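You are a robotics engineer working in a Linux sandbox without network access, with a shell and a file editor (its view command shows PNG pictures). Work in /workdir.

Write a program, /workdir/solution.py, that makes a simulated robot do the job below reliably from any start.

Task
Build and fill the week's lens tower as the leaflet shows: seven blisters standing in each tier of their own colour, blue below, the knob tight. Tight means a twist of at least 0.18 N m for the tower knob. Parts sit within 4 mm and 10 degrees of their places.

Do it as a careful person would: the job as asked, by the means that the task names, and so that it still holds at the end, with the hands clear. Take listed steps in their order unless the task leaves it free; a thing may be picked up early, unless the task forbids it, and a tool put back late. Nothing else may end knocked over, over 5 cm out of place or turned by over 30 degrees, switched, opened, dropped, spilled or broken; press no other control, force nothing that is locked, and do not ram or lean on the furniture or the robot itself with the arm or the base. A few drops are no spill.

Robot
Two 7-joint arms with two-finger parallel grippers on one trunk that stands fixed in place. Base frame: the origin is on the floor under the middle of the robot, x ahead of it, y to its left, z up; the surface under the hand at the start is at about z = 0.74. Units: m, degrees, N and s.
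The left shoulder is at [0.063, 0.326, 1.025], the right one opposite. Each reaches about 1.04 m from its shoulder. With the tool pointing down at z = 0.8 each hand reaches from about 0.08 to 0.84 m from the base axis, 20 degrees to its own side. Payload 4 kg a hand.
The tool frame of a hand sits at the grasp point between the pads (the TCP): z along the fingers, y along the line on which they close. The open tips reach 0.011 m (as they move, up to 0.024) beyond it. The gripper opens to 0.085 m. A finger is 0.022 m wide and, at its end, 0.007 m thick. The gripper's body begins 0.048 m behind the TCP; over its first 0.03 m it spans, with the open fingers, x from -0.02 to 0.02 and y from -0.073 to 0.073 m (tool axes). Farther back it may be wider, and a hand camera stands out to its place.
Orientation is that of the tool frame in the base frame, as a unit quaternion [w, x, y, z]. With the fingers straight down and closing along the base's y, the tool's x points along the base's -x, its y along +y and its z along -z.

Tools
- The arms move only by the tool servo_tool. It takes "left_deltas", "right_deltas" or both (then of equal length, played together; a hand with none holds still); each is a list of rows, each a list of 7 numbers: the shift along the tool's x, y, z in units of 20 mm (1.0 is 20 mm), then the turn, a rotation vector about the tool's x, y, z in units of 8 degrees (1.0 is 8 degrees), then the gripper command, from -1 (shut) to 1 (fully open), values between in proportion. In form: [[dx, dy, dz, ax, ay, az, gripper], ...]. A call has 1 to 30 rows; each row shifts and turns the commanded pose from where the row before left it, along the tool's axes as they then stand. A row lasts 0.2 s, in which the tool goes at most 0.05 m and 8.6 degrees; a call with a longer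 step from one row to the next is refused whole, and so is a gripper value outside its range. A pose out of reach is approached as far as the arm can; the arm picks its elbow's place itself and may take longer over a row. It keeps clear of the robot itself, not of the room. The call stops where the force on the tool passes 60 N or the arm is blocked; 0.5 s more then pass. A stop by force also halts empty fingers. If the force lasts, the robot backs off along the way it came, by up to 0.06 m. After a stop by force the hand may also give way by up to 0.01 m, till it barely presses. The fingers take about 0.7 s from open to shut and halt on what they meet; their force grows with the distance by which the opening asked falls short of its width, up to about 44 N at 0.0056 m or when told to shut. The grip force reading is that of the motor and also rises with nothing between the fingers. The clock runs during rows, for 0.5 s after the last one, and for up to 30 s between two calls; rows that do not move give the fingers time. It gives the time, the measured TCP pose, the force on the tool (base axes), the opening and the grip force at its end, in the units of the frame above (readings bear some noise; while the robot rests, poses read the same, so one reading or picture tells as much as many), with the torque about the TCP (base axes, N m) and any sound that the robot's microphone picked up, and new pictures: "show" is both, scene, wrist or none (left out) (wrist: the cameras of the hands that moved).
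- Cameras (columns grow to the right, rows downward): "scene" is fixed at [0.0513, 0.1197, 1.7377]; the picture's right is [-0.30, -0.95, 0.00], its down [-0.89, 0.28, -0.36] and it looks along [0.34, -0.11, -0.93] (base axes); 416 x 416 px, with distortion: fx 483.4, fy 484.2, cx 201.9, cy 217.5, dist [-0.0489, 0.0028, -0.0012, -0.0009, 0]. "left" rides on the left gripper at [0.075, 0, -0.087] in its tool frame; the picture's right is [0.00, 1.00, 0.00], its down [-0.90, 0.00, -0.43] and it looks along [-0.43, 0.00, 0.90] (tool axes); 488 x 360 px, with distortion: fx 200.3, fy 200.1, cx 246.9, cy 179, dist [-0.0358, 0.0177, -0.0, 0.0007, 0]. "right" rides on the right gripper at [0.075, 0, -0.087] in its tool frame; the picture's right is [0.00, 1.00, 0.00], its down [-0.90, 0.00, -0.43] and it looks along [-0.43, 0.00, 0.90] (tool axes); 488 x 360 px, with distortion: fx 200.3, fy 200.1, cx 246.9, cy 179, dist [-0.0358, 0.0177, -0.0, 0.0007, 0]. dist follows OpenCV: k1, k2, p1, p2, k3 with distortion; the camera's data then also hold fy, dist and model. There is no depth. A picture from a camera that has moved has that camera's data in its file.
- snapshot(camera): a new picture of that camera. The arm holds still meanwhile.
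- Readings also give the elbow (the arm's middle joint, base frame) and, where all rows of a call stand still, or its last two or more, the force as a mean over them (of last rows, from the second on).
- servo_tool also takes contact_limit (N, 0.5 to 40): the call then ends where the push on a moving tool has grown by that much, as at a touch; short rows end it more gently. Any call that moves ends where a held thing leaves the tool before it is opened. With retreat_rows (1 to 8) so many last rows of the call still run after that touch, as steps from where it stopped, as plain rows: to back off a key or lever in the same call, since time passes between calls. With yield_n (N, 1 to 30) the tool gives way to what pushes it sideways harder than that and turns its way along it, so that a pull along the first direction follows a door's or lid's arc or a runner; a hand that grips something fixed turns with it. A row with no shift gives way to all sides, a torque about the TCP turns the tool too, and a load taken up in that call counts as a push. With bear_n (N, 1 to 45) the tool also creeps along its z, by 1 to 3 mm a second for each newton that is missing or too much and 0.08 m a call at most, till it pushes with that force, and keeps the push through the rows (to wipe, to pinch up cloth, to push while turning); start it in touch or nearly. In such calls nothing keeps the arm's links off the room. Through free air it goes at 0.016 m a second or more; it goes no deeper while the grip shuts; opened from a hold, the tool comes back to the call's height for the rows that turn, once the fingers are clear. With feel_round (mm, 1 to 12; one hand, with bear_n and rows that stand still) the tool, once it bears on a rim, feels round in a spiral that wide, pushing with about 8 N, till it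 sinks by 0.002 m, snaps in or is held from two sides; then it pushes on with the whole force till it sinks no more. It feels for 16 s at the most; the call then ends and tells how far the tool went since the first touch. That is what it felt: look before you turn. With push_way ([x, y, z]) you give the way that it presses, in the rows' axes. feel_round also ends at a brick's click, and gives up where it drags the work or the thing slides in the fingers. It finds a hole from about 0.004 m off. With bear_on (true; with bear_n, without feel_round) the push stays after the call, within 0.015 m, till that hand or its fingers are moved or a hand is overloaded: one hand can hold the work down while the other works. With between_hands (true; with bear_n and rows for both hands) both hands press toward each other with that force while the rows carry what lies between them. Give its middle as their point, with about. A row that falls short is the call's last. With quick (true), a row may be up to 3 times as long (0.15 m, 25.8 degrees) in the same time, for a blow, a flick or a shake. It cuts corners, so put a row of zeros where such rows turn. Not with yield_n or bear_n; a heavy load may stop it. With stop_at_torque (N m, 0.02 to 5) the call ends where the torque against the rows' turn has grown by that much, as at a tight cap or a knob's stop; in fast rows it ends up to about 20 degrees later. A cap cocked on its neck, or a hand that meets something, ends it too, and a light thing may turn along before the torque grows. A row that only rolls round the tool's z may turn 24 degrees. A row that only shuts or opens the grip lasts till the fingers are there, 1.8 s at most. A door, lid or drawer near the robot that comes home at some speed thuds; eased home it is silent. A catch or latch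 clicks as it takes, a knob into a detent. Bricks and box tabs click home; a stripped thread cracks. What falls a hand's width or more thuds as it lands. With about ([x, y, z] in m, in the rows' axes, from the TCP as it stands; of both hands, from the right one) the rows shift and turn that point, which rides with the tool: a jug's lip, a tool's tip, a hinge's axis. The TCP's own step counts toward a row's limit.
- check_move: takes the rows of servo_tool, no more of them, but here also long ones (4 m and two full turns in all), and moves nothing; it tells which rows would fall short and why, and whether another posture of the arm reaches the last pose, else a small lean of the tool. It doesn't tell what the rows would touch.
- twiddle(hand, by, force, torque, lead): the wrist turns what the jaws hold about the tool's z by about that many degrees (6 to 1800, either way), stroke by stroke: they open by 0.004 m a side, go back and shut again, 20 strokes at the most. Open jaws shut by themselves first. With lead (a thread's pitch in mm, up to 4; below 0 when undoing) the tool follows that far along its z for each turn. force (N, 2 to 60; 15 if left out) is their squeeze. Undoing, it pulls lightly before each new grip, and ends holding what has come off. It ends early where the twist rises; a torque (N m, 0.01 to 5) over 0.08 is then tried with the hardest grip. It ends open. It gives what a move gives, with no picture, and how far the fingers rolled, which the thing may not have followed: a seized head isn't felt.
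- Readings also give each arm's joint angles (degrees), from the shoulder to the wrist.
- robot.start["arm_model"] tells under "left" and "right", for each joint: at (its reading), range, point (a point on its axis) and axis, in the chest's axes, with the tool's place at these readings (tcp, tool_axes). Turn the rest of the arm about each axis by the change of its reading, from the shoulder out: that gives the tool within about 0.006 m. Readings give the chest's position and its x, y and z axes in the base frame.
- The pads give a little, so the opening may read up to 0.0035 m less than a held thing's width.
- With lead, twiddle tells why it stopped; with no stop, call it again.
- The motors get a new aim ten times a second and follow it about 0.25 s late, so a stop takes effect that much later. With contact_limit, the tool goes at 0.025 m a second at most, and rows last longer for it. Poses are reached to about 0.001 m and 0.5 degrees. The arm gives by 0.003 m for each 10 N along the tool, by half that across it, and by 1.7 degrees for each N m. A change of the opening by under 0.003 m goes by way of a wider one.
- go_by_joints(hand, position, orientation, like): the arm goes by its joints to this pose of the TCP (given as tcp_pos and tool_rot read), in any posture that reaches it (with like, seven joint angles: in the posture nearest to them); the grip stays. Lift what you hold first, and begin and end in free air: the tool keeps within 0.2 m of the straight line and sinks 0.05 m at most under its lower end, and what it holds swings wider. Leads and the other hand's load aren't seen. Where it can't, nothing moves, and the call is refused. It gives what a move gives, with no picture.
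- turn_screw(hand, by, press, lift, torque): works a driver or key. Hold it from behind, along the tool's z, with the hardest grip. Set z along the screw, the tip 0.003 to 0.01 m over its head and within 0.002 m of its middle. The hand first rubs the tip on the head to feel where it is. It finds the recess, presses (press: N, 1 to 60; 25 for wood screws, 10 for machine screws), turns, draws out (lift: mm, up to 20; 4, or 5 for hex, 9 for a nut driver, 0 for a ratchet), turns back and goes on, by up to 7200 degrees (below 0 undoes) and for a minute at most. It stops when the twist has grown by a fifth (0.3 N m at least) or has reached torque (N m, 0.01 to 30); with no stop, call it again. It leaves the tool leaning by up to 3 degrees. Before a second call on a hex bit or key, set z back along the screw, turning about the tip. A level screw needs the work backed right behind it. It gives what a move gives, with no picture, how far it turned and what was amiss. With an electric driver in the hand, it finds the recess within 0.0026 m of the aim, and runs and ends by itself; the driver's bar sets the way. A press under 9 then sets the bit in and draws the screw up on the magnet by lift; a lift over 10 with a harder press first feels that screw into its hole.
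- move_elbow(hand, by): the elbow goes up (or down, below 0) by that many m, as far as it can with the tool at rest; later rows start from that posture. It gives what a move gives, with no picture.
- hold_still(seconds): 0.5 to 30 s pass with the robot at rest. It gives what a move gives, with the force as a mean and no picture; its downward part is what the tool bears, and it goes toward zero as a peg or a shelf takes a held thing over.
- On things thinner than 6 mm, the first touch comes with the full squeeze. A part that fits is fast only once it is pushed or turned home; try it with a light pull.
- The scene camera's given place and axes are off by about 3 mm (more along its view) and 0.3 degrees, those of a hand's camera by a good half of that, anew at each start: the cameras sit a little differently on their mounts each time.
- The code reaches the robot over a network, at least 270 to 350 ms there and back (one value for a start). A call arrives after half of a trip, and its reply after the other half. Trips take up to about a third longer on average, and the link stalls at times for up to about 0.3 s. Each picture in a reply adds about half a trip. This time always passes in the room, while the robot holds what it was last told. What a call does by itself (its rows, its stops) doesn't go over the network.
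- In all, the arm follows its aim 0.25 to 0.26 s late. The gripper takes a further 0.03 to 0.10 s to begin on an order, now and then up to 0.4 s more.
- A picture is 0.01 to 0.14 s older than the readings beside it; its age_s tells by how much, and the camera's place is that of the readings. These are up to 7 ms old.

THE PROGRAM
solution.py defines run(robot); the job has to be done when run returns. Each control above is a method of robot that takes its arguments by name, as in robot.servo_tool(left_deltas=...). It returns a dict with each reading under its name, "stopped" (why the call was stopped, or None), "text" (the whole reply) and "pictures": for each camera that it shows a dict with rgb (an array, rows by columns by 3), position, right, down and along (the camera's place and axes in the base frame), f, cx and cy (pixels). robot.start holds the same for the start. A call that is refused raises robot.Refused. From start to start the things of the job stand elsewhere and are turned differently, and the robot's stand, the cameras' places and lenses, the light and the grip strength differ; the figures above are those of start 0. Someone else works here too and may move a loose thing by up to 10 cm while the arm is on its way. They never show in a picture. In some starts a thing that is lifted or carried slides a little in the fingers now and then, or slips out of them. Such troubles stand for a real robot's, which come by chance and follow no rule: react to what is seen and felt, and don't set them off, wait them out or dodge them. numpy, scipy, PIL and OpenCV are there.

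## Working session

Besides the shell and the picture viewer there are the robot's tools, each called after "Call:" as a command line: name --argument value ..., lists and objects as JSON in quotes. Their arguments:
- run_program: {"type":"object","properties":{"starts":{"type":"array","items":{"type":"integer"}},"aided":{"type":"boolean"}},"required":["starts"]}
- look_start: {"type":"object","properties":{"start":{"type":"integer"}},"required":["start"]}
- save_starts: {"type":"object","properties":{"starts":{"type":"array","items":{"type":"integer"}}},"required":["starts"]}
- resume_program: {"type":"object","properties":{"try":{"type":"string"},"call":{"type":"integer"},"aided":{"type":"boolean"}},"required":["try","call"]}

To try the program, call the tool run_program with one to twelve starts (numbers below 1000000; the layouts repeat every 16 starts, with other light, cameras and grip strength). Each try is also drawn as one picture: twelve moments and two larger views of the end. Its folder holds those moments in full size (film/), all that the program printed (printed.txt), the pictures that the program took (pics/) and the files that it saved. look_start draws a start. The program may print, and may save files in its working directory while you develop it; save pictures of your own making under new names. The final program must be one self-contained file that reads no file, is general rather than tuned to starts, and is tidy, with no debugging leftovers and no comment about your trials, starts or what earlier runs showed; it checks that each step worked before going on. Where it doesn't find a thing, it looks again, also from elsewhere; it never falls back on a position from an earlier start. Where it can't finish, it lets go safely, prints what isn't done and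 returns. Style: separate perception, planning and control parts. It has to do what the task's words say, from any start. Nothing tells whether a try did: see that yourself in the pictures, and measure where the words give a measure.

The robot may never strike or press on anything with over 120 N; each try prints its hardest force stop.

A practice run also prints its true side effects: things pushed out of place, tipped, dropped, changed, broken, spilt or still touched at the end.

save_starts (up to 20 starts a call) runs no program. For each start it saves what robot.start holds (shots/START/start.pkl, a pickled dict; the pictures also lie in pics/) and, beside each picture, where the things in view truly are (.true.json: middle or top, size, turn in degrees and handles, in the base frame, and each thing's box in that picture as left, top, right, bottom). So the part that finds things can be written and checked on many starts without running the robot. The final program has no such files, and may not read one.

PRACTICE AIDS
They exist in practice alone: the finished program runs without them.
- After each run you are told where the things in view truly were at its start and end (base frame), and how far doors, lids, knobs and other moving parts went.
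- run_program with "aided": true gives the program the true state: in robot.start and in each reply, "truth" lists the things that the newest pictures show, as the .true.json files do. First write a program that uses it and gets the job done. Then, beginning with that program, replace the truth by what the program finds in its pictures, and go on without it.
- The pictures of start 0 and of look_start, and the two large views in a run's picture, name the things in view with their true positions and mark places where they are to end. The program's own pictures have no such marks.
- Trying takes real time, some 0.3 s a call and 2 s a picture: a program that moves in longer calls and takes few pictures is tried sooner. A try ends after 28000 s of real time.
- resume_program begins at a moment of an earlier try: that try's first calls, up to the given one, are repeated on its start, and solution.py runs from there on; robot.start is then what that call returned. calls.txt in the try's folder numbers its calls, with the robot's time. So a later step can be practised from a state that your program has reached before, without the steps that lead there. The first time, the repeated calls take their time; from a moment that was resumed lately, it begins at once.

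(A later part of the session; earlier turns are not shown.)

```bash
cd /workdir; sed -n 330,610p src/g_job.py
```

```text
class Builder:
    """The leaflet's steps. Each is checked, and done again where it did not work."""

    def __init__(self, robot):
        self.scene = Scene()
        self.arms = Arms(robot, self.scene)
        self.scout = Scout(self.arms, self.scene)
        self.handler = Handler(self.arms, self.scene, self.scout)

    def steps(self):
        return [('finding the parts', self.scout.take_stock),
                ('the blue tier', lambda: self.stack_up('blue tier')),
                ('the blue blisters', self.fill_tier),
                ('the first spacer', lambda: self.stack_up('spacer')),
                ('the purple tier', lambda: self.stack_up('purple tier')),
                ('the purple blisters', self.fill_tier),
                ('the second spacer', lambda: self.stack_up('spacer')),
                ('the lid', lambda: self.stack_up('lid')),
                ('the knob', self.fit_knob)]

    # ---- the parts on the post ----

    def stack_up(self, name):
        part = min(self.scene.named(name), key=lambda part: min(apart(arm.tool, part.pose) for arm in self.arms.both))
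        self.scene.add_to_stack(part, self.bring_to_post(part))

    def bring_to_post(self, part):
        """Puts a round part on the post, and gives its pose as it is seen there."""
        scene = self.scene
        grips = round_grips(part.shape, scene.next_seat(), scene.foot.solids())
        for attempt in range(8):
            arm = self.arms.ranked(place(part.pose))[attempt in (4, 6)]
            try:
                self.handler.fetch(arm, part, grips)
                self.thread(arm)
            except Trouble as trouble:
                print(trouble)
                self.handler.free_hands(grips)
            if not part.located and apart(part.pose, scene.foot.pose) < 0.03:
                frame = self.seen_on_post(self.arms.make_way_for(arm), part)
                if frame is not None:
                    return frame
        raise Trouble(f'the {part.name} is not on the post')

    def thread(self, arm):
        """Lowers the part in the hand down the post, and lets go."""
        scene, shape = self.scene, arm.load.shape
        start = scene.foot.pose[2, 3] + FOOT.stud_top - scene.next_seat()[2, 3]
        # A spacer is let go just before the fingers reach the blisters; the knob stays on its thread.
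        end = {SPACER: 4.5 * MM, KNOB: 7 * MM}.get(shape, 0)

        def seat(spin, height, aside=(0, 0)):
            return shift(*aside, height) @ scene.next_seat() @ turn('z', spin) @ inverse(arm.hold)

        solids, points = scene.solids(), hand_points(arm.opening)
        spins = sorted(np.arange(0, 360, DAY_ANGLE if shape is TIER else 15),
                       key=lambda spin: arm.effort(seat(spin, end)) + strain(seat(spin, start), arm.side)
                       + 10 * soft(clearance([seat(spin, end)], points, solids), 4 * MM, -10 * MM))[:10]
        for sure in (shape is LID, True):
            if sure:
                self.scout.find_tower(arm)
            spin = spins[self.arms.travel(arm, [seat(spin, start + 0.022) for spin in spins],
                                          [seat(spin, end) for spin in spins], (place(scene.foot.pose), 0.1))]
            view = arm.look()
            self.measure_hold(arm, view)
            if shape is LID or self.scout.measure_tower(arm, view) or sure:
                break
        arm.settle(seat(spin, start + 0.012), 0.7 * MM)
        for number, step in enumerate(FEELING_STEPS[1:]):
            aside, twist = np.array(step) * 1.5 * MM, (0, 5, -5)[number % 3] * (shape is TIER)
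            arm.move(seat(spin + twist, min(arm.tool[2, 3] - seat(spin, 0)[2, 3] + 4 * MM, start + 0.012), aside))
            stopped = arm.move(seat(spin + twist, end - (shape is not SPACER) * 2 * MM, aside), 3 * MM, contact_limit=6)
            gap = arm.tool[2, 3] - seat(spin, end)[2, 3]
            note('lower', arm.load.name, bool(stopped), (place(arm.tool) - place(seat(spin, end))) * 1e3, 'F', arm.force)  #D
            if gap < {LID: 5 * MM, KNOB: 2 * MM}.get(shape, 9 * MM):
                arm.let_go(0.01)
                arm.rise(seat(spin, start + 0.02 - shape.height + 0.015)[2, 3])
                return
        raise Trouble(f'the {arm.load.name} does not go down the post')

    def measure_hold(self, arm, view):
        """Measures how the part sits in the hand; a small one is corrected only if it has slid."""
        shape, expected = arm.load.shape, view.tool @ arm.hold
        doubt = (2 * MM, 2 * MM, 1.5 * MM, 3, 3, 5 if shape is TIER else 1e-3)
        fits = [fit_shape(shape, shift(z=-slide) @ expected, [view], doubt) for slide in (0, 4 * MM, 8 * MM)]
        fit = max(fits, key=lambda fit: fit.share + 0.1 * (fit is fits[0]))
        change = step_of(inverse(expected) @ fit.pose)
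        note('hold', arm.load.name, np.round([f.share for f in fits], 2), change[:3] * 1e3, np.degrees(change[3:]))  #D
        if fit.share > 0.6 and (shape in (TIER, LID) or np.linalg.norm(change[:3]) > 2.5 * MM):
            arm.hold = inverse(view.tool) @ fit.pose

    def seen_on_post(self, arm, part):
        """The pose of a part that is seen to sit on top of the stack, or None."""
        highest = 10 * MM if part.shape is KNOB else 3 * MM
        arm.asked_opening = WIDE_OPEN
        for distance in (0.17, 0.22):
            seat = self.scene.next_seat()
            view = self.arms.look_at(arm, place(seat) + UP * part.shape.height, distance, -8)
            if part.shape in (SPACER, KNOB):
                self.scout.measure_tower(arm, view)
            seat = self.scene.next_seat()
            fit = fit_on_post(part.shape, shift(z=highest - 3 * MM) @ seat, [view], FOOT.masks(self.scene.foot.pose) * (part.shape is not KNOB))
            rise = fit.pose[2, 3] - seat[2, 3]
            note('on post', part.name, 'share %.2f n %d' % (fit.share, fit.count), (place(fit.pose) - place(seat)) * 1e3, '%.1f' % wrap(heading(fit.pose) - heading(seat), DAY_ANGLE))  #D
            if fit.share > 0.5 and -4 * MM < rise < highest and apart(fit.pose, seat) < 4 * MM:
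                return upright((*fit.pose[:2, 3], seat[2, 3] + rise * (part.shape is KNOB)), heading(fit.pose))
        return None

    # ---- the blisters ----

    def fill_tier(self):
        scene, tier = self.scene, self.scene.stack[-1]
        lowest_tier = len(scene.stack) == 2
        if lowest_tier:
            for arm in sorted(self.arms.both, key=lambda arm: -apart(arm.tool, tier.pose)):
                self.scout.calibrate(self.arms.make_way_for(arm), tier)
        grips = blister_grips(8 if lowest_tier else 0)
        arm, failures = None, 0
        while len(tier.filled) < DAYS:
            day, part = len(tier.filled), scene.named(tier.colour + ' blister')[0]
            try:
                arm = arm or self.look_into_slot(tier, day, part, grips[0])[0]
                self.handler.fetch(arm, part, grips)
                self.insert(arm, tier, day)
            except Trouble as trouble:
                print(trouble)
                self.handler.free_hands(grips)
                if not isinstance(trouble, Slipped):
                    scene.loose.append(scene.loose.pop(scene.loose.index(part)))
            arm = None
            if not part.located and apart(part.pose, tier.pose @ TIER.seat(day)) < 0.03:
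                arm = self.confirm_blister(tier, day, part, grips[0])
            failures += arm is None
            if failures > 12:
                raise Trouble(f'{DAYS - len(tier.filled)} {tier.colour} blisters are not in the tier')

    def look_into_slot(self, tier, day, part, grip):
        """Measures the tower from over a slot, with an arm that can fill it; gives arm and view."""
        def seat(height):
            return shift(z=height) @ tier.pose @ TIER.seat(day) @ grip.pose

        for arm in self.arms.ranked(place(part.pose), [seat(0.03)]):
            self.arms.make_way_for(arm).asked_opening = 0.04
            try:
                for _ in range(2):
                    self.arms.travel(arm, [seat(SLOT_DEPTH + 0.045)], [seat(0)])
                    view = arm.look()
                    if self.scout.measure_tower(arm, view):
                        return arm, view
                    self.scout.find_tower(arm)
            except Trouble as trouble:
                print(trouble)
        raise Trouble(f'a slot of the {tier.name} is out of reach')

    def confirm_blister(self, tier, day, part, grip):
        """Looks for a blister in its slot from over the next one; if it is there, gives the arm."""
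        following = next((other for other in self.scene.named(part.name) if other is not part), None)
        tier.filled.append(day)
        arm, view = self.look_into_slot(tier, day + 1, following or tier, grip)
        contrasts = [label_contrast(view, tier.pose @ TIER.seat(other), tier.colour) for other in (day, day + 1)]
        note('label', day, np.round(contrasts, 2).tolist())  #D
        if contrasts[0] < -9:
            tier.filled.pop()
            return None
        self.scene.loose.remove(part)
        return arm

    def insert(self, arm, tier, day):
        """Brings the blister in the hand in from the side, feels it into its slot and lets go."""
        def seat(height, aside=(0, 0)):
            return tier.pose @ TIER.seat(day) @ shift(*aside, height) @ inverse(arm.hold)

        hover, deck = SLOT_DEPTH + 0.016, SLOT_DEPTH
        for sure in (False, True):
            if sure:
                self.scout.find_tower(arm)
            self.arms.travel(arm, [seat(hover + 2 * MM, (0.055, 0)), seat(hover + 0.035)], [seat(0)] * 2,
                             (place(tier.pose), 0.095))
            if self.scout.measure_tower(arm, arm.look(), 2.5 * MM):
                break
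        arm.move(seat(hover), 0.015)
        for step in FEELING_STEPS:
            aside = np.array(step) * 0.9 * MM
            if not arm.move(seat(deck + 2 * MM, aside), 2.5 * MM, contact_limit=2.5):
                arm.settle(seat(deck + 2 * MM, aside), 0.4 * MM)
            stopped = arm.move(seat(0.5 * MM, aside), 1.5 * MM, contact_limit=3)
            height = arm.tool[2, 3] - seat(0)[2, 3]
            note('insert', day, bool(stopped), place(inverse(tier.pose @ TIER.seat(day)) @ arm.tool @ arm.hold) * 1e3, 'F', arm.force)  #D
            if height < SLOT_DEPTH - 3 * MM:
                break
            deck = max(SLOT_DEPTH, height)
            arm.rise(arm.tool[2, 3] + 3 * MM)
        else:
            raise Trouble(f'the {arm.load.name} does not go into its slot')
        arm.let_go(0.012)
        arm.rise(arm.tool[2, 3] + 0.025)
        if height > 2.5 * MM:
            self.press_home(arm, tier.pose @ TIER.seat(day) @ arm.grip.pose)

    def press_home(self, arm, gripping):
        """Pushes a blister to the floor of its slot with the shut fingers."""
        touching = shift(z=BLISTER.height - BLISTER.rail_height - 4 * MM) @ gripping
        arm.asked_opening = 0
        arm.move(shift(z=0.02) @ touching)
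        arm.move(shift(z=-MM) @ touching, 1.5 * MM, contact_limit=4)
        note('pressed', (place(arm.tool) - place(touching)) * 1e3, arm.force)  #D
        arm.rise(arm.tool[2, 3] + 0.02)

    # ---- the knob ----

    def fit_knob(self):
        knob, = self.scene.named('knob')
        for _ in range(4):
            knob.pose = self.bring_to_post(knob)
            try:
                if self.tighten(knob):
                    return self.scene.add_to_stack(knob, knob.pose)
            except Trouble as trouble:
                print(trouble)
        raise Trouble('the knob is not tight')

    def tighten(self, knob):
        """Screws the knob down. True when the twist is reached with the knob down on the lid."""
        seat = self.scene.next_seat()
        arm = self.arms.make_way_for(min(self.arms.both, key=lambda arm: strain(
            seat @ turn('z', arm.side * 120) @ pinch(0, 0, 0), arm.side)))
        grip = pinch(2 * KNOB.radius, 4 * MM, 0)
        for _ in range(4):
            arm.asked_opening = 2 * KNOB.radius + 0.014
            tools = sorted((upright(place(knob.pose), yaw) @ grip for yaw in range(0, 360, 30)), key=arm.effort)
            self.arms.travel(arm, [shift(z=0.04) @ tool for tool in tools], tools)
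            fit = fit_on_post(KNOB, knob.pose, [arm.look()], [])
            note('knob', '%.2f' % fit.share, brief(fit.pose))  #D
            centre, height = fit.pose[:2, 3], knob.pose[2, 3]
            for _ in range(6):
                target = upright((*centre, height), heading(arm.tool)) @ grip
                if arm.move(target, 4 * MM, contact_limit=4):
                    break
                arm.settle(target, 0.5 * MM)
                rolled, tight = arm.twist(720, TIGHT)
                note('twist', rolled, tight, brief(arm.tool))  #D
                height = max(seat[2, 3], height - KNOB.pitch * rolled / 360)
                if tight and rolled < 30:
                    break
            else:
                tight = False
            arm.rise(arm.tool[2, 3] + 0.05)
            self.arms.go_home(arm)
            frame = self.seen_on_post(arm, knob)
            if frame is None:
                return False
            knob.pose = frame
            if tight and frame[2, 3] < seat[2, 3] + 2 * MM:
                return True
        return False

    def finish(self):
        """Puts down whatever is still held, and takes the hands away."""
        try:
            self.handler.free_hands([])
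            for arm in self.arms.both:
                if apart(arm.tool, arm.rest_pose()) > 0.02:
                    self.arms.travel(arm, [arm.rest_pose()])
        except Trouble as trouble:
            print(trouble)


def run(robot):
    builder = Builder(robot)
    steps = builder.steps()
    try:
        while steps:
            steps[0][1]()
            steps.pop(0)
    except (Trouble, robot.Refused) as trouble:
        print(f'Stopped: {trouble}. Not done: {", ".join(name for name, _ in steps)}.')
    builder.finish()
    if not steps:
        print('The tower is built and filled, and the knob is tight.')
```

```bash
cd /workdir; cat src/a_geometry.py src/b_views.py
```

```text
"""Builds and fills the week's lens tower with two arms and their hand cameras.

The file has five parts: geometry, perception, planning, control and the job itself.
Lengths are in metres and angles in degrees. A pose is a 4 x 4 matrix in the base frame;
the pose of a part has its origin in the middle of the part's underside, with z up.
"""
from functools import cached_property
from itertools import product

import cv2
import numpy as np
from scipy import ndimage
from scipy.spatial.transform import Rotation

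MM = 0.001

# ======================================================================================
# Geometry
# ======================================================================================

UP = np.array([0.0, 0.0, 1.0])


def pose(position=(0, 0, 0), rotation=None):
    matrix = np.eye(4)
    matrix[:3, 3] = position
    if rotation is not None:
        matrix[:3, :3] = rotation
    return matrix


def shift(x=0.0, y=0.0, z=0.0):
    return pose((x, y, z))


def turn(axis, degrees):
    return pose(rotation=Rotation.from_euler(axis, degrees, degrees=True).as_matrix())


def nudge(step):
    """The pose of a shift (first three numbers) and a rotation vector in radians."""
    return pose(step[:3], cv2.Rodrigues(np.array(step[3:6], float))[0])


def nudges(steps):
    """The poses of many such steps."""
    matrices = np.tile(np.eye(4), (len(steps), 1, 1))
    matrices[:, :3, :3], matrices[:, :3, 3] = Rotation.from_rotvec(steps[:, 3:]).as_matrix(), steps[:, :3]
    return matrices


def step_of(matrix):
    """The reverse of nudge."""
    return np.r_[matrix[:3, 3], Rotation.from_matrix(matrix[:3, :3]).as_rotvec()]


def inverse(matrix):
    return pose(-matrix[:3, :3].T @ matrix[:3, 3], matrix[:3, :3].T)


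def carry(matrix, points):
    return np.asarray(points, float) @ matrix[:3, :3].T + matrix[:3, 3]


def place(matrix):
    return matrix[:3, 3].copy()


def heading(matrix):
    """The turn about the vertical, read from the y axis."""
    return np.degrees(np.arctan2(-matrix[0, 1], matrix[1, 1]))


def tilt(matrix):
    return np.degrees(np.arccos(np.clip(matrix[2, 2], -1, 1)))


def upright(position, yaw=0.0):
    return pose(position) @ turn('z', yaw)


def wrap(degrees, period=360.0):
    return (degrees + period / 2) % period - period / 2


def unit(vectors):
    vectors = np.asarray(vectors, float)
    return vectors / np.maximum(np.linalg.norm(vectors, axis=-1, keepdims=True), 1e-12)


def soft(values, low, high):
    """A ramp from 0 at `low` to 1 at `high`."""
    return np.clip((values - low) / (high - low), 0, 1)


def apart(a, b):
    """Level distance between two poses."""
    return float(np.hypot(*(a[:2, 3] - b[:2, 3])))


def spokes(count):
    """Level directions, evenly spread."""
    angle = (np.arange(count) + 0.5) * 2 * np.pi / count
    return np.c_[np.cos(angle), np.sin(angle), np.zeros(count)]


class Box:
    def __init__(self, frame, low, high):
        self.back, self.low, self.high = inverse(frame), np.array(low, float), np.array(high, float)

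    def corners(self):
        return carry(inverse(self.back), list(product(*zip(self.low, self.high))))

    def skin(self, spacing):
        """Points that tile the surface, with their normals times their areas."""
        size, points, normals = self.high - self.low, [], []
        counts = np.maximum(np.round(size / spacing), 1).astype(int)
        ticks = [low + (np.arange(n) + 0.5) / n * side for low, side, n in zip(self.low, size, counts)]
        for axis, (sense, end) in product(range(3), ((-1, self.low), (1, self.high))):
            face = list(product(*ticks[:axis], [end[axis]], *ticks[axis + 1:]))
            points += face
            normals += [sense * np.eye(3)[axis] * size.prod() / size[axis] / len(face)] * len(face)
        return carry(inverse(self.back), points), np.array(normals) @ self.back[:3, :3]

    def distance(self, points):
        local = carry(self.back, points)
        beyond = np.maximum(self.low - local, local - self.high)
        return np.linalg.norm(np.maximum(beyond, 0), axis=-1) + np.minimum(beyond.max(-1), 0)

    def hides(self, eye, points):
        start = carry(self.back, eye)
        way = carry(self.back, points) - start
        way = np.where(np.abs(way) < 1e-12, 1e-12, way)
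        a, b = (self.low - start) / way, (self.high - start) / way
        enter, leave = np.minimum(a, b).max(-1), np.maximum(a, b).min(-1)
        return (enter < leave) & (leave > 0) & (enter < 1)


class Cylinder:
    def __init__(self, frame, radius, low, high):
        self.back, self.radius, self.low, self.high = inverse(frame), radius, low, high

    def corners(self):
        return carry(inverse(self.back), np.vstack([spokes(24) * self.radius + UP * z for z in (self.low, self.high)]))

    def skin(self, spacing):
        """Points that tile the surface, with their normals times their areas."""
        rings, levels = (max(1, round(size / spacing)) for size in (self.radius, self.high - self.low))
        points, normals = [], []
        for radius in (np.arange(rings) + 0.5) / rings * self.radius:
            around = spokes(int(np.ceil(2 * np.pi * radius / spacing)))
            for sense, z in ((-1, self.low), (1, self.high)):
                points.append(around * radius + UP * z)
                normals.append(0 * around + sense * UP * 2 * np.pi * radius * self.radius / rings / len(around))
        around, rise = spokes(int(np.ceil(2 * np.pi * self.radius / spacing))), (self.high - self.low) / levels
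        for z in self.low + (np.arange(levels) + 0.5) * rise:
            points.append(around * self.radius + UP * z)
            normals.append(around * 2 * np.pi * self.radius * rise / len(around))
        return carry(inverse(self.back), np.vstack(points)), np.vstack(normals) @ self.back[:3, :3]

    def distance(self, points):
        local = carry(self.back, points)
        beyond = np.stack([np.hypot(local[..., 0], local[..., 1]) - self.radius,
                           np.maximum(self.low - local[..., 2], local[..., 2] - self.high)], -1)
        return np.linalg.norm(np.maximum(beyond, 0), axis=-1) + np.minimum(beyond.max(-1), 0)

    def hides(self, eye, points):
        start = carry(self.back, eye)
        way = carry(self.back, points) - start
        way = np.where(np.abs(way) < 1e-12, 1e-12, way)
        square = (way[..., :2] ** 2).sum(-1)
        middle = -(way[..., :2] @ start[:2]) / square
        reach = middle ** 2 - (start[:2] @ start[:2] - self.radius ** 2) / square
        half = np.sqrt(np.maximum(reach, 0))
        a, b = (self.low - start[2]) / way[..., 2], (self.high - start[2]) / way[..., 2]
        enter = np.maximum(middle - half, np.minimum(a, b))
        leave = np.minimum(middle + half, np.maximum(a, b))
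        return (reach > 0) & (enter < leave) & (leave > 0) & (enter < 1)


def finger_reach(opening):
    """How far the finger tips stand beyond the TCP: they swing on links 57 mm long."""
    swing = (opening / 2 - 5 * MM) / (57 * MM)
    return 24.5 * MM - 57 * MM * (1 - np.sqrt(1 - swing ** 2))


# ======================================================================================
# Perception: pictures, and the fitting of outlines to them
# ======================================================================================

WOOD_COLOUR = np.array([1.0, 0.80, 0.53])
FAINT_EDGE = 0.025
CAMERA_SEAT = shift(0.075, 0, -0.087) @ turn('y', -25.5) @ turn('z', 90)


class Mount:
    """How a hand's camera truly sits, relative to where the robot says that it does."""
    DOUBT = np.r_[[1.5 * MM] * 3, np.radians([0.15] * 3)]

    def __init__(self):
        self.error = np.zeros(6)


def balanced(rgb):
    """The picture, scaled so that the table and the mat have their usual colour."""
    colours = np.maximum(rgb[rgb.shape[0] // 3::3, ::3].reshape(-1, 3).astype(np.float32), 1)
    warm = colours[(colours[:, 0] > 1.25 * colours[:, 2]) & (colours[:, 1] > colours[:, 2]) & (colours[:, 0] > 50)]
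    wood = warm if len(warm) > 0.05 * len(colours) else colours
    typical = np.median(wood / wood[:, :1], 0) * np.median(wood[:, 0])
    return (rgb * (WOOD_COLOUR / typical)).astype(np.float32)


class View:
    """One picture of a hand's camera, with the hand's pose at that moment."""

    def __init__(self, picture, opening, mount):
        self.rgb = balanced(picture['rgb'])
        self.stated = pose(picture['position'],
                           np.array([picture['right'], picture['down'], picture['along']]).T)
        self.focal = np.array([picture['f'], picture.get('fy', picture['f'])])
        self.centre = np.array([picture['cx'], picture['cy']])
        self.lens = np.array(picture.get('dist', [0] * 5), float)
        self.tool, self.opening, self.mount = self.stated @ inverse(CAMERA_SEAT), opening, mount

    @property
    def camera(self):
        return self.stated @ nudge(self.mount.error)

    @property
    def eye(self):
        return place(self.camera)

    def project(self, points, camera=None):
        local = carry(inverse(self.camera if camera is None else camera), points)
        depth = np.maximum(local[..., 2], 1e-3)
        x, y = np.clip(local[..., 0] / depth, -2, 2), np.clip(local[..., 1] / depth, -2, 2)
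        k1, k2, p1, p2, k3 = self.lens
        r2 = x * x + y * y
        gain = 1 + r2 * (k1 + r2 * (k2 + r2 * k3))
        bent = np.stack([x * gain + 2 * p1 * x * y + p2 * (r2 + 2 * x * x),
                         y * gain + p1 * (r2 + 2 * y * y) + 2 * p2 * x * y], -1)
        return bent * self.focal + self.centre

    def at(self, pixels, image=None):
        """Colours at pixel places, given as an array of rows by columns by 2."""
        return cv2.remap(self.rgb if image is None else image, pixels.astype(np.float32), None,
                         cv2.INTER_CUBIC if image is None else cv2.INTER_LINEAR,
                         borderMode=cv2.BORDER_REPLICATE)

    @cached_property
    def slopes(self):
        smooth = cv2.GaussianBlur(self.rgb, (0, 0), 0.8)
        return [cv2.Sobel(smooth, cv2.CV_32F, *order) / 8 for order in ((1, 0), (0, 1))]

    @cached_property
    def colours(self):
        """How much each pixel looks like each of the colours on the table, from 0 to 1."""
        red, green, blue = cv2.split(np.log(cv2.GaussianBlur(self.rgb, (0, 0), 0.6) + 0.04))
        cool, violet, level = blue - red, (red + blue) / 2 - green, np.exp((green + blue) / 2)
        plain = soft(cool, -0.42, -0.25) * soft(cool, 0.5, 0.3) * soft(violet, 0.2, 0.1)
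        return {'blue': soft(cool, 0.15, 0.45) * soft(violet, 0.15, 0.05),
                'purple': soft(violet, 0.12, 0.32) * soft(cool, -0.55, -0.35),
                'white': plain * soft(level, 0.55, 0.75),
                'dark': plain * soft(level, 0.70, 0.50),
                'black': plain * soft(level, 0.50, 0.35),
                'wood': soft(cool, -0.28, -0.45) * soft(violet, 0.15, 0.05),
                'label': soft(cool, -0.58, -0.35) * soft(cool, 0.45, 0.15) * soft(violet, 0.25, 0.12),
                'light': blue}

    @cached_property
    def open_sight(self):
        """1 in the pixels that show the room, 0 at the rim and where the gripper stands."""
        sight = np.zeros(self.rgb.shape[:2], np.float32)
        sight[3:-3, 3:-3] = 1
        for box in self.own_hand:
            hull = cv2.convexHull(np.round(self.project(box.corners())).astype(np.int32))
            cv2.fillConvexPoly(sight, hull, 0)
        return sight

    @cached_property
    def own_hand(self):
        """The parts of the gripper that stand in the picture."""
        inner, tip = self.opening / 2 - 0.7 * MM, finger_reach(self.opening)
        solids = [Box(self.tool, (-0.022, -0.045, -0.12), (0.022, 0.045, -0.045))]
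        for side in (self.tool, self.tool @ turn('z', 180)):
            solids += [Box(side, (-0.0125, inner, tip - 0.04), (0.0125, inner + 0.010, tip + MM)),
                       Box(side, (-0.0125, inner, tip - 0.04), (0.0125, inner + 0.017, tip - 0.016)),
                       Box(side, (-0.021, min(inner, 0.02), -0.07), (0.021, inner + 0.035, tip - 0.036))]
        return solids

    def sees(self, points, solids=(), margin=3):
        pixels, eye = self.project(points), self.eye
        size = np.array(self.rgb.shape[1::-1])
        seen = ((pixels > margin) & (pixels < size - 1 - margin)).all(-1)
        for solid in [*self.own_hand, *solids]:
            seen &= ~solid.hides(eye, points)
        return seen


class Outline:
    """Samples of a part's edges, in the part's frame.

    Each has a point, the edge's direction, a direction across it that leaves the face,
    and weights for red, green and blue whose sum is greater on the face than beyond it.
    """

    def __init__(self, points, along, outward, tint):
        self.points = np.asarray(points, float).reshape(-1, 3)
        self.along, self.outward, self.tint = (
            np.broadcast_to(np.asarray(a, float), self.points.shape) for a in (along, outward, tint))

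    def fields(self):
        return self.points, self.along, self.outward, self.tint

    def __add__(self, other):
        return Outline(*(np.vstack(pair) for pair in zip(self.fields(), other.fields())))

    def __getitem__(self, chosen):
        return Outline(*(field[chosen] for field in self.fields()))

    def moved(self, frame):
        axes = frame[:3, :3].T
        return Outline(carry(frame, self.points), self.along @ axes, self.outward @ axes, self.tint)


def line(start, end, outward, tint, count):
    share = ((np.arange(count) + 0.5) / count)[:, None]
    start, end = np.array(start, float), np.array(end, float)
    return Outline(start + share * (end - start), unit(end - start), outward, tint)


def circle(radius, height, tint, count, hole=False):
    radial = spokes(count)
    return Outline(radial * radius + UP * height, np.cross(UP, radial), -radial if hole else radial, tint)


def joined(outlines):
    return sum(outlines[1:], outlines[0])


def in_sight(shape, frame, view, solids):
    outline = shape.outline(carry(inverse(frame), view.eye))
    return outline[view.sees(carry(frame, outline.points), [*solids, *shape.masks(frame)])]


def in_picture(view, outline, frame):
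    """The samples' pixels, with the directions along the edges and out across them."""
    placed = outline.moved(frame)
    pixels, ahead, outside = view.project(
        placed.points + 0.2 * MM * np.array([0 * placed.along, placed.along, placed.outward]))
    along = unit(ahead - pixels)
    normal = along[:, ::-1] * (1, -1)
    return pixels, along, normal * np.where((normal * (outside - pixels)).sum(1) < 0, -1, 1)[:, None]


def search_shape(shape, guesses, views, span, cell=1.5 * MM, solids=()):
    """Shifts each guess level by up to `span`; gives (score, pose) for each, best first."""
    steps = np.arange(-int(span / cell), int(span / cell) + 1) * cell
    offsets = np.array([(x, y, 0) for x in steps for y in steps if np.hypot(x, y) <= span + cell / 2])
    results = []
    for guess in guesses:
        total, count = np.zeros(len(offsets)), 0
        for view in views:
            outline = in_sight(shape, guess, view, solids)
            if len(outline.points) < 4:
                continue
            _, _, normal = in_picture(view, outline, guess)
            pixels = view.project(carry(guess, outline.points)[:, None] + offsets)
            response = -sum(np.einsum('nsc,nc->ns', view.at(pixels, slope), outline.tint * normal[:, [axis]])
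                            for axis, slope in enumerate(view.slopes))
            total += (response / (np.abs(response) + FAINT_EDGE)).sum(0)
            count += len(normal)
        results.append((total.max() / (count + 10), pose(offsets[total.argmax()]) @ guess))
    return sorted(results, key=lambda result: -result[0])


def match_edges(view, outline, frame, reach):
    """Looks across each sample, `reach` pixels either way, for the step in the picture.

    Returns the pixels found, the normals and the steps' strengths (0 where there is none).
    """
    pixels, along, normal = in_picture(view, outline, frame)
    offsets = np.arange(-2 * np.ceil(reach) - 5, 2 * np.ceil(reach) + 6) / 2
    strip = pixels[:, None] + offsets[None, :, None] * normal[:, None]
    colours = sum(view.at(strip + side * along[:, None]) for side in (-0.7, 0, 0.7)) / 3
    profile = np.einsum('nsc,nc->ns', colours, outline.tint)
    slope = -2 * ndimage.gaussian_filter1d(profile, 1.2, axis=1, order=1, mode='nearest')
    peak = np.zeros_like(slope)
    inner = slope[:, 1:-1]
    peak[:, 1:-1] = np.where((inner >= slope[:, :-2]) & (inner > slope[:, 2:]), inner, 0)
    liking = np.exp(-0.5 * (offsets / reach) ** 2) * (np.abs(offsets) <= reach + 0.5)
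    best = np.clip(np.argmax(peak * liking, 1), 1, len(offsets) - 2)
    rows = np.arange(len(best))
    before, top, after = (slope[rows, best + i] for i in (-1, 0, 1))
    fine = np.clip((before - after) / np.minimum(2 * (before - 2 * top + after), -1e-6), -0.5, 0.5)
    strength = np.maximum(peak[rows, best], 0) * (liking[best] > 0)
    return pixels + (offsets[best] + fine / 2)[:, None] * normal, normal, strength


class Fit:
    """A part's pose, with the share of its edges in sight that lie where the pose puts them."""

    def __init__(self, frame, shares, counts, spread):
        self.pose, self.shares, self.spread = frame, shares, spread
        self.count = int(sum(counts))
        self.share = float(np.dot(shares, counts) / max(self.count, 1))


def fit_shape(shape, guess, views, doubt, solids=(), reaches=(5, 3, 2, 1.5, 1.5), mount=None):
    """Moves a part from `guess` until its outline lies on the edges in the views.

    `doubt` says how far each of its six freedoms may be off (m, then degrees). With `mount`,
    the seat of the camera is fitted as well.
    """
    scale = np.r_[doubt[:3], np.radians(doubt[3:])]
    if mount is not None:
        scale = np.r_[scale, Mount.DOUBT]
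    state = np.zeros(len(scale))
    if mount is not None:
        state[6:] = mount.error / Mount.DOUBT

    def misses(values, matches):
        values = values * scale
        frame = guess @ nudge(values[:6])
        parts = []
        for view, points, found, normal, _ in matches:
            camera = view.camera if mount is None else view.stated @ nudge(values[6:])
            parts.append(((view.project(carry(frame, points), camera) - found) * normal).sum(1))
        return np.concatenate(parts)

    for reach in reaches:
        frame, matches = guess @ nudge((state * scale)[:6]), []
        for view in views:
            outline = in_sight(shape, frame, view, solids)
            if len(outline.points) >= 4:
                found, normal, strength = match_edges(view, outline, frame, reach)
                clear = np.clip(strength / FAINT_EDGE - 0.35, 0, 1)
                matches.append((view, outline.points, found, normal, clear))
        if not matches:
            return Fit(guess, [0.0], [0], scale[:6])
        clear = np.concatenate([match[4] for match in matches])
        for _ in range(3):
            miss = misses(state, matches)
            slopes = np.stack([(misses(state + 1e-3 * axis, matches) - miss) / 1e-3
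                               for axis in np.eye(len(state))], 1)
            weight = clear / (1 + (miss / (0.3 * reach)) ** 2) ** 2 / 0.5 ** 2
            stiffness = slopes.T @ (slopes * weight[:, None]) + np.eye(len(state))
            state = state - np.linalg.solve(stiffness, slopes.T @ (weight * miss) + state)
        if mount is not None:
            mount.error = (state * scale)[6:]
    good = (np.abs(misses(state, matches)) < 0.8) & (clear > 0.3)
    counts = [len(match[1]) for match in matches]
    shares = [part.mean() for part in np.split(good, np.cumsum(counts)[:-1])]
    spread = (np.sqrt(np.diag(np.linalg.inv(stiffness))) * scale)[:6]
    return Fit(guess @ nudge((state * scale)[:6]), shares, counts, spread)
```

```bash
cd /workdir; cat src/c_shapes.py src/d_search.py
```

```text
# ======================================================================================
# Perception: the shapes of the parts
# ======================================================================================

TABLE_TOP, MAT_TOP = 0.740, 0.748
DAYS = 7
DAY_ANGLE = 360.0 / DAYS

NOT_WOOD = np.array([-0.8, -0.1, 0.9])
LIGHT = np.array([0.2, 0.35, 0.45])
WHITE = np.array([-0.3, 0.1, 1.0])
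PALE = np.array([-0.7, 0.0, 1.2])
DARK = np.array([-0.9, -0.2, 0.5])


def drum(eye, radius, low, high, tint, count, foot=True):
    """The silhouette of a cylinder along z; without `foot`, its lower rim is left out."""
    outlines = []
    for height, sense in ((high, 1), (low, -1))[:1 + foot]:
        rim = circle(radius, height, tint, count)
        wall_in_sight = ((eye - rim.points) * rim.outward).sum(1) > 0
        rim = Outline(rim.points, rim.along, rim.outward + sense * UP, tint)
        outlines.append(rim[wall_in_sight != (sense * (eye[2] - height) > 0)])
    span = np.hypot(*eye[:2])
    sides = int((high - low) * span / np.linalg.norm(eye) / (3 * MM))
    if span > 1.5 * radius and sides:
        for sense in (1, -1):
            angle = np.arctan2(eye[1], eye[0]) + sense * np.arccos(radius / span)
            out = np.array([np.cos(angle), np.sin(angle), 0])
            outlines.append(line(out * radius + UP * low, out * radius + UP * high, out, tint, sides))
    return joined(outlines)


def near_rim(eye, radius, height, tint, count):
    """The edge between a cylinder's top and the part of its wall that is in sight."""
    top = circle(radius, height, tint, count)
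    return top[(unit(eye - top.points) * top.outward).sum(1) > 0.25]


def box_silhouette(eye, low, high, tint, spacing):
    ends, lines = np.array([low, high]), []
    for a in range(3):
        b, c = (a + 1) % 3, (a + 2) % 3
        for i, j in ((0, 0), (0, 1), (1, 0), (1, 1)):
            out = np.zeros(3)
            out[b], out[c] = 2 * i - 1, 2 * j - 1
            corners = ends.copy()
            corners[:, b], corners[:, c] = ends[i, b], ends[j, c]
            facing = (eye - corners[0]) * out
            if (facing[b] > 0) != (facing[c] > 0):
                way = corners[1] - corners[0]
                seen = np.linalg.norm(np.cross(way, unit(eye - corners.mean(0))))
                lines.append(line(*corners, out, tint, max(1, round(seen / spacing))))
    return joined(lines)


class Foot:
    radius, height = 74.2 * MM, 16 * MM
    post_radius, post_top, stud_radius, stud_top = 10 * MM, 146 * MM, 5 * MM, 162 * MM

    def outline(self, eye):
        return (drum(eye, self.radius, 0, self.height, DARK, 110, foot=False)
                + near_rim(eye, self.radius, self.height, LIGHT, 110))

    def masks(self, frame):
        return [Cylinder(frame, self.post_radius + 3 * MM, self.height, self.stud_top + 3 * MM)]

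    def solids(self, frame):
        return [Cylinder(frame, self.radius, 0, self.height),
                Cylinder(frame, self.post_radius, 0, self.post_top),
                Cylinder(frame, self.stud_radius, 0, self.stud_top)]


class Tier:
    """Its x axis runs through the middle of a slot, and through a flat of the bore."""
    radius, deck, height, hub_radius, bore = 59 * MM, 20 * MM, 34.2 * MM, 17 * MM, 9.45 * MM
    slot_from, slot_to, slot_half, slot_floor = 25.5 * MM, 54.8 * MM, 4.7 * MM, 4 * MM

    def __init__(self, filled=()):
        a, b, w, z, gap = self.slot_from, self.slot_to, self.slot_half, self.deck, 2 * MM
        day = (line((a + gap, w, z), (b - gap, w, z), (0, -1, 0), LIGHT, 10)
               + line((a + gap, -w, z), (b - gap, -w, z), (0, 1, 0), LIGHT, 10)
               + line((a, gap - w, z), (a, w - gap, z), (1, 0, 0), LIGHT, 3)
               + line((b, gap - w, z), (b, w - gap, z), (-1, 0, 0), LIGHT, 3))
        flat = line((self.bore, -3 * MM, self.height), (self.bore, 3 * MM, self.height), (-1, 0, 0), LIGHT, 3)
        self.slots = joined([(flat if k in filled else day + flat).moved(turn('z', -DAY_ANGLE * k))
                             for k in range(DAYS)])

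    def outline(self, eye):
        return (self.slots + drum(eye, self.radius, 0, self.deck, NOT_WOOD, 84, foot=False)
                + near_rim(eye, self.radius, self.deck, LIGHT, 84))

    def masks(self, frame):
        return [Cylinder(frame, self.hub_radius + 1.5 * MM, 0, self.height - 0.7 * MM)]

    def solids(self, frame):
        return [Cylinder(frame, self.radius, 0, self.deck), Cylinder(frame, self.hub_radius, 0, self.height)]

    def seat(self, day):
        """The pose of the blister of that day, in the tier's frame; the days run clockwise."""
        return turn('z', -DAY_ANGLE * day) @ shift((self.slot_from + self.slot_to) / 2, 0, self.slot_floor)


class Spacer:
    radius, height, bore = 15.3 * MM, 26 * MM, 10.4 * MM
    hub_radius = radius

    def outline(self, eye):
        outline = drum(eye, self.radius, 0, self.height, PALE, 40)
        if unit(eye)[2] < 0.5:
            return outline
        return outline + circle(self.bore, self.height, LIGHT, 28, hole=True)

    def masks(self, frame):
        return []

    def solids(self, frame):
        return [Cylinder(frame, self.radius, 0, self.height)]


class Lid:
    radius, deck, height, hub_radius, bore = 58.5 * MM, 4 * MM, 16 * MM, 15 * MM, 10.3 * MM

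    def outline(self, eye):
        return (circle(self.radius, self.deck, WHITE, 90)
                + circle(self.bore, self.height, LIGHT, 28, hole=True))

    def masks(self, frame):
        return [Cylinder(frame, self.hub_radius + 1.5 * MM, 0, self.height - 0.7 * MM)]

    def solids(self, frame):
        return [Cylinder(frame, self.radius, 0, self.deck), Cylinder(frame, self.hub_radius, 0, self.height)]


class Knob:
    radius, height, pitch = 15.8 * MM, 18.5 * MM, 1.25 * MM
    hub_radius = radius

    def outline(self, eye):
        return (drum(eye, self.radius, 0, self.height, DARK, 40)
                + near_rim(eye, self.radius, self.height, LIGHT, 40))

    def masks(self, frame):
        return []

    def solids(self, frame):
        return [Cylinder(frame, self.radius, 0, self.height)]


class Blister:
    """A plate with the label toward -y and, on its other side, a dome between two low rails."""
    half_width, half_depth, height = 13.8 * MM, 4 * MM, 46 * MM
    plate, rail, rail_height = 2.4 * MM, 2 * MM, 27.5 * MM

    def __init__(self, sunk=0.0):
        self.sunk = sunk

    def blocks(self):
        w, d, z = self.half_width, self.half_depth, self.sunk
        blocks = [((-w, -d, z), (w, self.plate - d, self.height)),
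                  ((-w, -d, z), (self.rail - w, d, self.rail_height)),
                  ((w - self.rail, -d, z), (w, d, self.rail_height))]
        return blocks if self.sunk else [*blocks, ((-w, -d, 0), (w, d, self.rail))]

    def outline(self, eye):
        blocks = self.blocks()
        edges = joined([box_silhouette(eye, low, high, NOT_WOOD, 1.3 * MM) for low, high in blocks])
        across = unit(np.cross(edges.along, edges.points - eye))
        across *= np.sign((across * edges.outward).sum(1))[:, None]
        beside = eye + 2 * (edges.points + 0.8 * MM * across - eye)
        dome = ((-9 * MM, -self.half_depth, 4 * MM), (9 * MM, self.half_depth, 22 * MM))
        covered = np.any([Box(pose(), *block).hides(eye, beside) for block in [*blocks, dome]], 0)
        if self.sunk:
            covered |= edges.points[:, 2] < self.sunk + 0.5 * MM
        return Outline(edges.points, edges.along, across, edges.tint)[~covered]

    def masks(self, frame):
        return []

    def solids(self, frame):
        w, d = self.half_width, self.half_depth
        return [Box(frame, (-w, -d, 0), (w, d, self.rail_height)),
                Box(frame, (-w, -d, self.rail_height), (w, self.plate - d, self.height))]


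class Rack:
    """The length of rack that belongs to one blister, in that blister's frame."""

    def solids(self, frame):
        return [Box(frame, (-0.023, -0.028, -4 * MM), (0.023, 0.028, 12 * MM))]


class Leaflet:
    """Its origin is the middle of its lower edge; it leans back along x."""
    half_width, length, lean = 0.212, 0.30, 30.0

    def outline(self, eye):
        w, tint = self.half_width, PALE
        edges = line((0, -w, 0), (0, w, 0), -UP, tint, 40)
        for y in (-w, w):
            edges += line((0, y, 0), (0, y, 0.6 * self.length), (0, y / w, 0), tint, 20)
        return edges.moved(turn('y', self.lean))

    def masks(self, frame):
        return []

    def solids(self, frame):
        return [Box(frame @ turn('y', self.lean), (0, -self.half_width, 0), (0.15, self.half_width, self.length))]


FOOT, TIER, SPACER, LID, KNOB, LEAFLET = Foot(), Tier(), Spacer(), Lid(), Knob(), Leaflet()
BLISTER, SUNK_BLISTER, RACK = Blister(), Blister(sunk=16 * MM), Rack()


class Part:
    """A thing on the table, and where it was seen last.

    It is not `located` while it is in a hand or lost, and not `resting` while it lies askew.
    """

    def __init__(self, name, shape, colour, frame):
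        self.name, self.shape, self.colour, self.pose = name, shape, colour, frame
        self.located, self.resting, self.filled = True, True, []

    def solids(self):
        return self.shape.solids(self.pose)

    def middle(self):
        return carry(self.pose, UP * self.shape.height / 2)


# ======================================================================================
# Perception: finding the parts on the table
# ======================================================================================

CELL = 2.5 * MM
GRID = np.stack(np.meshgrid(np.arange(0.12, 0.88, CELL), np.arange(-0.62, 0.62, CELL), indexing='ij'), -1)


class Overhead:
    """A view's colours laid out on a level plane, as a map seen from above."""

    def __init__(self, view, height):
        spots = np.dstack([GRID, np.full(GRID.shape[:2], height)])[::4, ::4]
        rows, columns = np.indices(GRID.shape[:2], np.float32) / 4
        self.view = view
        self.pixels = cv2.remap(view.project(spots).astype(np.float32), columns, rows, cv2.INTER_LINEAR,
                                borderMode=cv2.BORDER_REPLICATE)
        self.seen = view.at(self.pixels, view.open_sight)

    def ring(self, colour, inner, outer):
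        """The mean of a colour in a ring round each cell, and the share of that ring in sight."""
        cells = np.arange(-int(outer / CELL), int(outer / CELL) + 1) * CELL
        span = np.hypot(*np.meshgrid(cells, cells))
        ring = ((span >= inner) & (span <= outer)).astype(np.float32)
        shade = self.view.at(self.pixels, self.view.colours[colour]) * self.seen
        total, share = (cv2.filter2D(image, -1, ring / ring.sum(), borderType=cv2.BORDER_CONSTANT)
                        for image in (shade, self.seen))
        return total / np.maximum(share, 0.05), share


def disc_likeness(plan, colour, radius):
    inside, inside_seen = plan.ring(colour, 0, radius)
    beyond, beyond_seen = plan.ring(colour, radius + 6 * MM, radius + 16 * MM)
    wood, _ = plan.ring('wood', radius + 6 * MM, radius + 16 * MM)
    return (np.maximum(inside - 0.8 * beyond, 0) * soft(wood, 0.1, 0.5),
            soft(np.minimum(inside_seen, beyond_seen), 0.4, 1.0))


def spacer_likeness(plan):
    rim, _ = plan.ring('light', 10 * MM, 15 * MM)
    bore, _ = plan.ring('light', 0, 8 * MM)
    beyond, seen = plan.ring('light', 20 * MM, 28 * MM)
    wood, _ = plan.ring('wood', 20 * MM, 28 * MM)
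    return (np.sqrt(soft(rim - beyond, 0, 0.6) * soft(rim - bore, -0.05, 0.6)) * soft(wood, 0.2, 0.6),
            soft(seen, 0.6, 1.0))


def blister_likeness(plan, colour):
    inside, seen = plan.ring(colour, 0, 10 * MM)
    wood, _ = plan.ring('wood', 22 * MM, 32 * MM)
    return np.sqrt(np.maximum(inside, 0)) * soft(wood, 0.2, 0.5), soft(seen, 0.7, 1.0)


def likely_places(views, height, likeness, spacing, most, keep_out=(), least=0.15):
    """The level places that look most like a thing, taken over all the views that show them."""
    maps = [likeness(Overhead(view, height)) for view in views]
    score = sum(value * weight for value, weight in maps) / np.maximum(sum(weight for _, weight in maps), 0.5)
    for frame, radius in keep_out:
        score[np.hypot(GRID[..., 0] - frame[0, 3], GRID[..., 1] - frame[1, 3]) < radius] = 0
    places = []
    while len(places) < most and score.max() >= least:
        best = GRID[np.unravel_index(np.argmax(score), score.shape)]
        places.append(best)
        score[np.hypot(GRID[..., 0] - best[0], GRID[..., 1] - best[1]) < spacing] = 0
    return places


def foot_heading(views, frame):
    """The foot's turn, from the seven day labels; each faces a flat of the post."""
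    angles = np.radians(np.arange(0, 360, 1.0))
    spots = np.array([np.c_[r * np.cos(angles), r * np.sin(angles), np.full(len(angles), FOOT.height)]
                      for r in np.arange(62, 69) * MM])
    spots, wave = carry(frame, spots), 0
    for view in views:
        seen = view.sees(spots, FOOT.masks(frame)).all(0)
        if seen.sum() > 100:
            light = np.log(view.at(view.project(spots)) @ LIGHT + 0.05).mean(0)[seen]
            wave += ((light - light.mean()) * np.exp(1j * DAYS * angles[seen])).sum()
    return np.degrees(np.angle(wave)) / DAYS


def nearest_views(views, position, most):
    """The views that show a place from closest by."""
    point = np.array([[position[0], position[1], MAT_TOP + 0.015]])
    showing = [view for view in views if view.sees(point, margin=25)[0]]
    return sorted(showing, key=lambda view: np.linalg.norm(view.eye - point))[:most]


def resting_guesses(shape, position):
    """The ways in which a part may rest at a place; a small one may lean on the mat's edge."""
    on_mat, on_table = (shift(position[0], position[1], z) for z in (MAT_TOP, TABLE_TOP))
    if shape is TIER:
        return [base @ turn('z', yaw) for base in (on_mat, on_table) for yaw in np.arange(8) * DAY_ANGLE / 8]
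    if shape not in (SPACER, KNOB):
        return [on_mat, on_table]
    middle = shift(z=shape.height / 2)
    leaning = [on_mat @ shift(z=-2 * MM) @ middle @ turn('z', way) @ turn('y', 22) @ turn('z', -way)
               @ inverse(middle) for way in range(0, 360, 45)]
    return [on_mat, on_table, *leaning]


def fit_resting(shape, guess, views, solids=()):
    """Fits a part in all its freedoms, then lays it flat where it is nearly so."""
    small = shape.radius < 0.03
    lean, spin = (8 if small else 3), (5 if shape is TIER else 1e-3)
    fit = fit_shape(shape, guess, views, (4 * MM, 4 * MM, 3 * MM, lean, lean, spin), solids, (4, 3, 2, 1.5))
    if tilt(fit.pose) > (8 if small else 2.5):
        return fit
    x, y, z = place(fit.pose)
    flat = upright((x, y, MAT_TOP if z > (MAT_TOP + TABLE_TOP) / 2 else TABLE_TOP), heading(fit.pose))
    return fit_level(shape, flat, views, solids, (2, 1.5))


def fit_level(shape, guess, views, solids=(), reaches=(4, 2, 1.5)):
    """Fits only where a part stands on its support, and how it is turned."""
    spin = 1e-3 if shape in (FOOT, SPACER, LID, KNOB) else 5
    return fit_shape(shape, guess, views, (4 * MM, 4 * MM, 1e-5, 1e-3, 1e-3, spin), solids, reaches)


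def recognise_at(shape, position, views, solids=(), span=9 * MM):
    """Gives (score, fit) for a round part near a place, or None."""
    views = nearest_views(views, position, 4)
    views = [view for view in views if view.mount is views[0].mount][:3]
    if not views:
        return None
    score, guess = search_shape(shape, resting_guesses(shape, position), views, span, solids=solids)[0]
    if score < 0.3:
        return None
    fit = fit_resting(shape, guess, views, solids)
    note('recognise', type(shape).__name__, len(views), 'score %.2f share %.2f' % (score, fit.share), brief(fit.pose))  #D
    return (score * fit.share, fit) if fit.share > 0.5 else None


def find_round(shape, colour, views, others=(), count=1):
    """The poses of the `count` best round parts of that shape and colour that the views show."""
    small = shape.radius < 0.03
    likeness = spacer_likeness if shape is SPACER else lambda plan: disc_likeness(plan, colour, shape.radius)
    height = MAT_TOP + {SPACER: 0.020, KNOB: 0.008, LID: 0.004}.get(shape, 0.016)
    keep_out = [(other.pose, other.shape.radius) for other in others if hasattr(other.shape, 'radius')]
    solids = [solid for other in others for solid in other.solids()]
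    places = likely_places(views, height, likeness, 1.8 * shape.radius, count + (4 if small else 1), keep_out)
    found = [result for result in (recognise_at(shape, at, views, solids) for at in places) if result]
    return [fit.pose for _, fit in sorted(found, key=lambda result: -result[0])[:count]]


def find_leaflet(views, foot):
    guesses = [upright((foot[0, 3] + 0.18, foot[1, 3], TABLE_TOP + 4 * MM), yaw) for yaw in np.arange(-24, 25, 2)]
    guess = search_shape(LEAFLET, guesses, views, 0.12, 5 * MM)[0][1]
    fit = fit_level(LEAFLET, guess, views)
    return fit.pose if fit.share > 0.5 else None


RACK_FLOOR, RACK_PITCH = MAT_TOP + 4 * MM, 52 * MM


def find_blisters(colour, views, others):
    """The poses of the blisters of that colour that stand in their racks."""
    keep_out = [(other.pose, other.shape.radius + 0.012) for other in others if hasattr(other.shape, 'radius')]
    keep_out += [(other.pose @ shift(0.08, y), 0.1) for other in others if other.shape is LEAFLET
                 for y in (-0.15, -0.05, 0.05, 0.15)]
    solids = [solid for other in others for solid in other.solids()]
    places = likely_places(views, RACK_FLOOR + 0.032, lambda plan: blister_likeness(plan, colour),
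                           30 * MM, 12, keep_out)
    found = []
    while places and len(found) < DAYS:
        at = places.pop(0)
        near = nearest_views(views, at, 3)
        if not near or any(np.hypot(*(other[:2, 3] - at)) < 0.025 for other in found):
            continue
        for yaws in ((0, 180), np.arange(15, 360, 15)):
            guesses = [upright((*at, RACK_FLOOR), yaw) for yaw in yaws]
            score, guess = search_shape(SUNK_BLISTER, guesses, near, 12 * MM, solids=solids)[0]
            if score < 0.25:
                break
            fit = fit_level(SUNK_BLISTER, guess, near, solids)
            note('blister?', colour, 'score %.2f share %.2f' % (score, fit.share), brief(fit.pose))  #D
            if score > 0.5 and fit.share > 0.5:
                found.append(fit.pose)
                places = [carry(fit.pose, (0, y, 0))[:2] for y in (-RACK_PITCH, RACK_PITCH)] + places
                break
    return found


def refit_blister(frame, view):
    """The pose of a standing blister close to where it was, whichever way it faces; or None."""
    guess = search_shape(SUNK_BLISTER, [frame, frame @ turn('z', 180)], [view], 7 * MM, MM)[0][1]
    fit = fit_level(SUNK_BLISTER, guess, [view])
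    note('refit blister share %.2f' % fit.share, (place(fit.pose) - place(frame)) * 1e3, brief(fit.pose))  #D
    return fit.pose if fit.share > 0.5 else None


def label_contrast(view, frame, colour):
    """How much paler the label of a blister in its slot is than the band above; 0 with no blister."""
    across = np.array([-12, -11, -10, -9, 9, 10, 11, 12])
    label, band = (np.array(list(product(xs, [-BLISTER.half_depth / MM], zs))) * MM
                   for xs, zs in ((np.arange(-11, 12, 2), np.arange(19, 26)), (across, np.arange(31, 43))))
    label, band = (np.log(np.maximum(view.at(view.project(carry(frame, points))[None])[0].mean(0), 0) + 0.04)
                   for points in (label, band))
    return float((band - label) @ {'blue': (-1, 0, 1), 'purple': (0.5, -1, 0.5)}[colour])


def fit_on_post(shape, frame, views, solids):
    """Fits a part that should sit on the post at `frame`, leaving its height free."""
    yaws = np.arange(0, DAY_ANGLE, 4) if isinstance(shape, Tier) else [0]
    guess = search_shape(shape, [frame @ turn('z', wrap(yaw, DAY_ANGLE)) for yaw in yaws], views, 3 * MM,
                         solids=solids)[0][1]
    spin = 5 if isinstance(shape, Tier) else 1e-3
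    loose = MM if shape.radius > 0.03 else 0.4 * MM
    guess = shift(*(place(frame) - place(guess)) * (shape.radius < 0.03)) @ guess
    return fit_shape(shape, guess, views, (loose, loose, 4 * MM, 1e-3, 1e-3, spin), solids, (6, 4, 2, 1.5))
```

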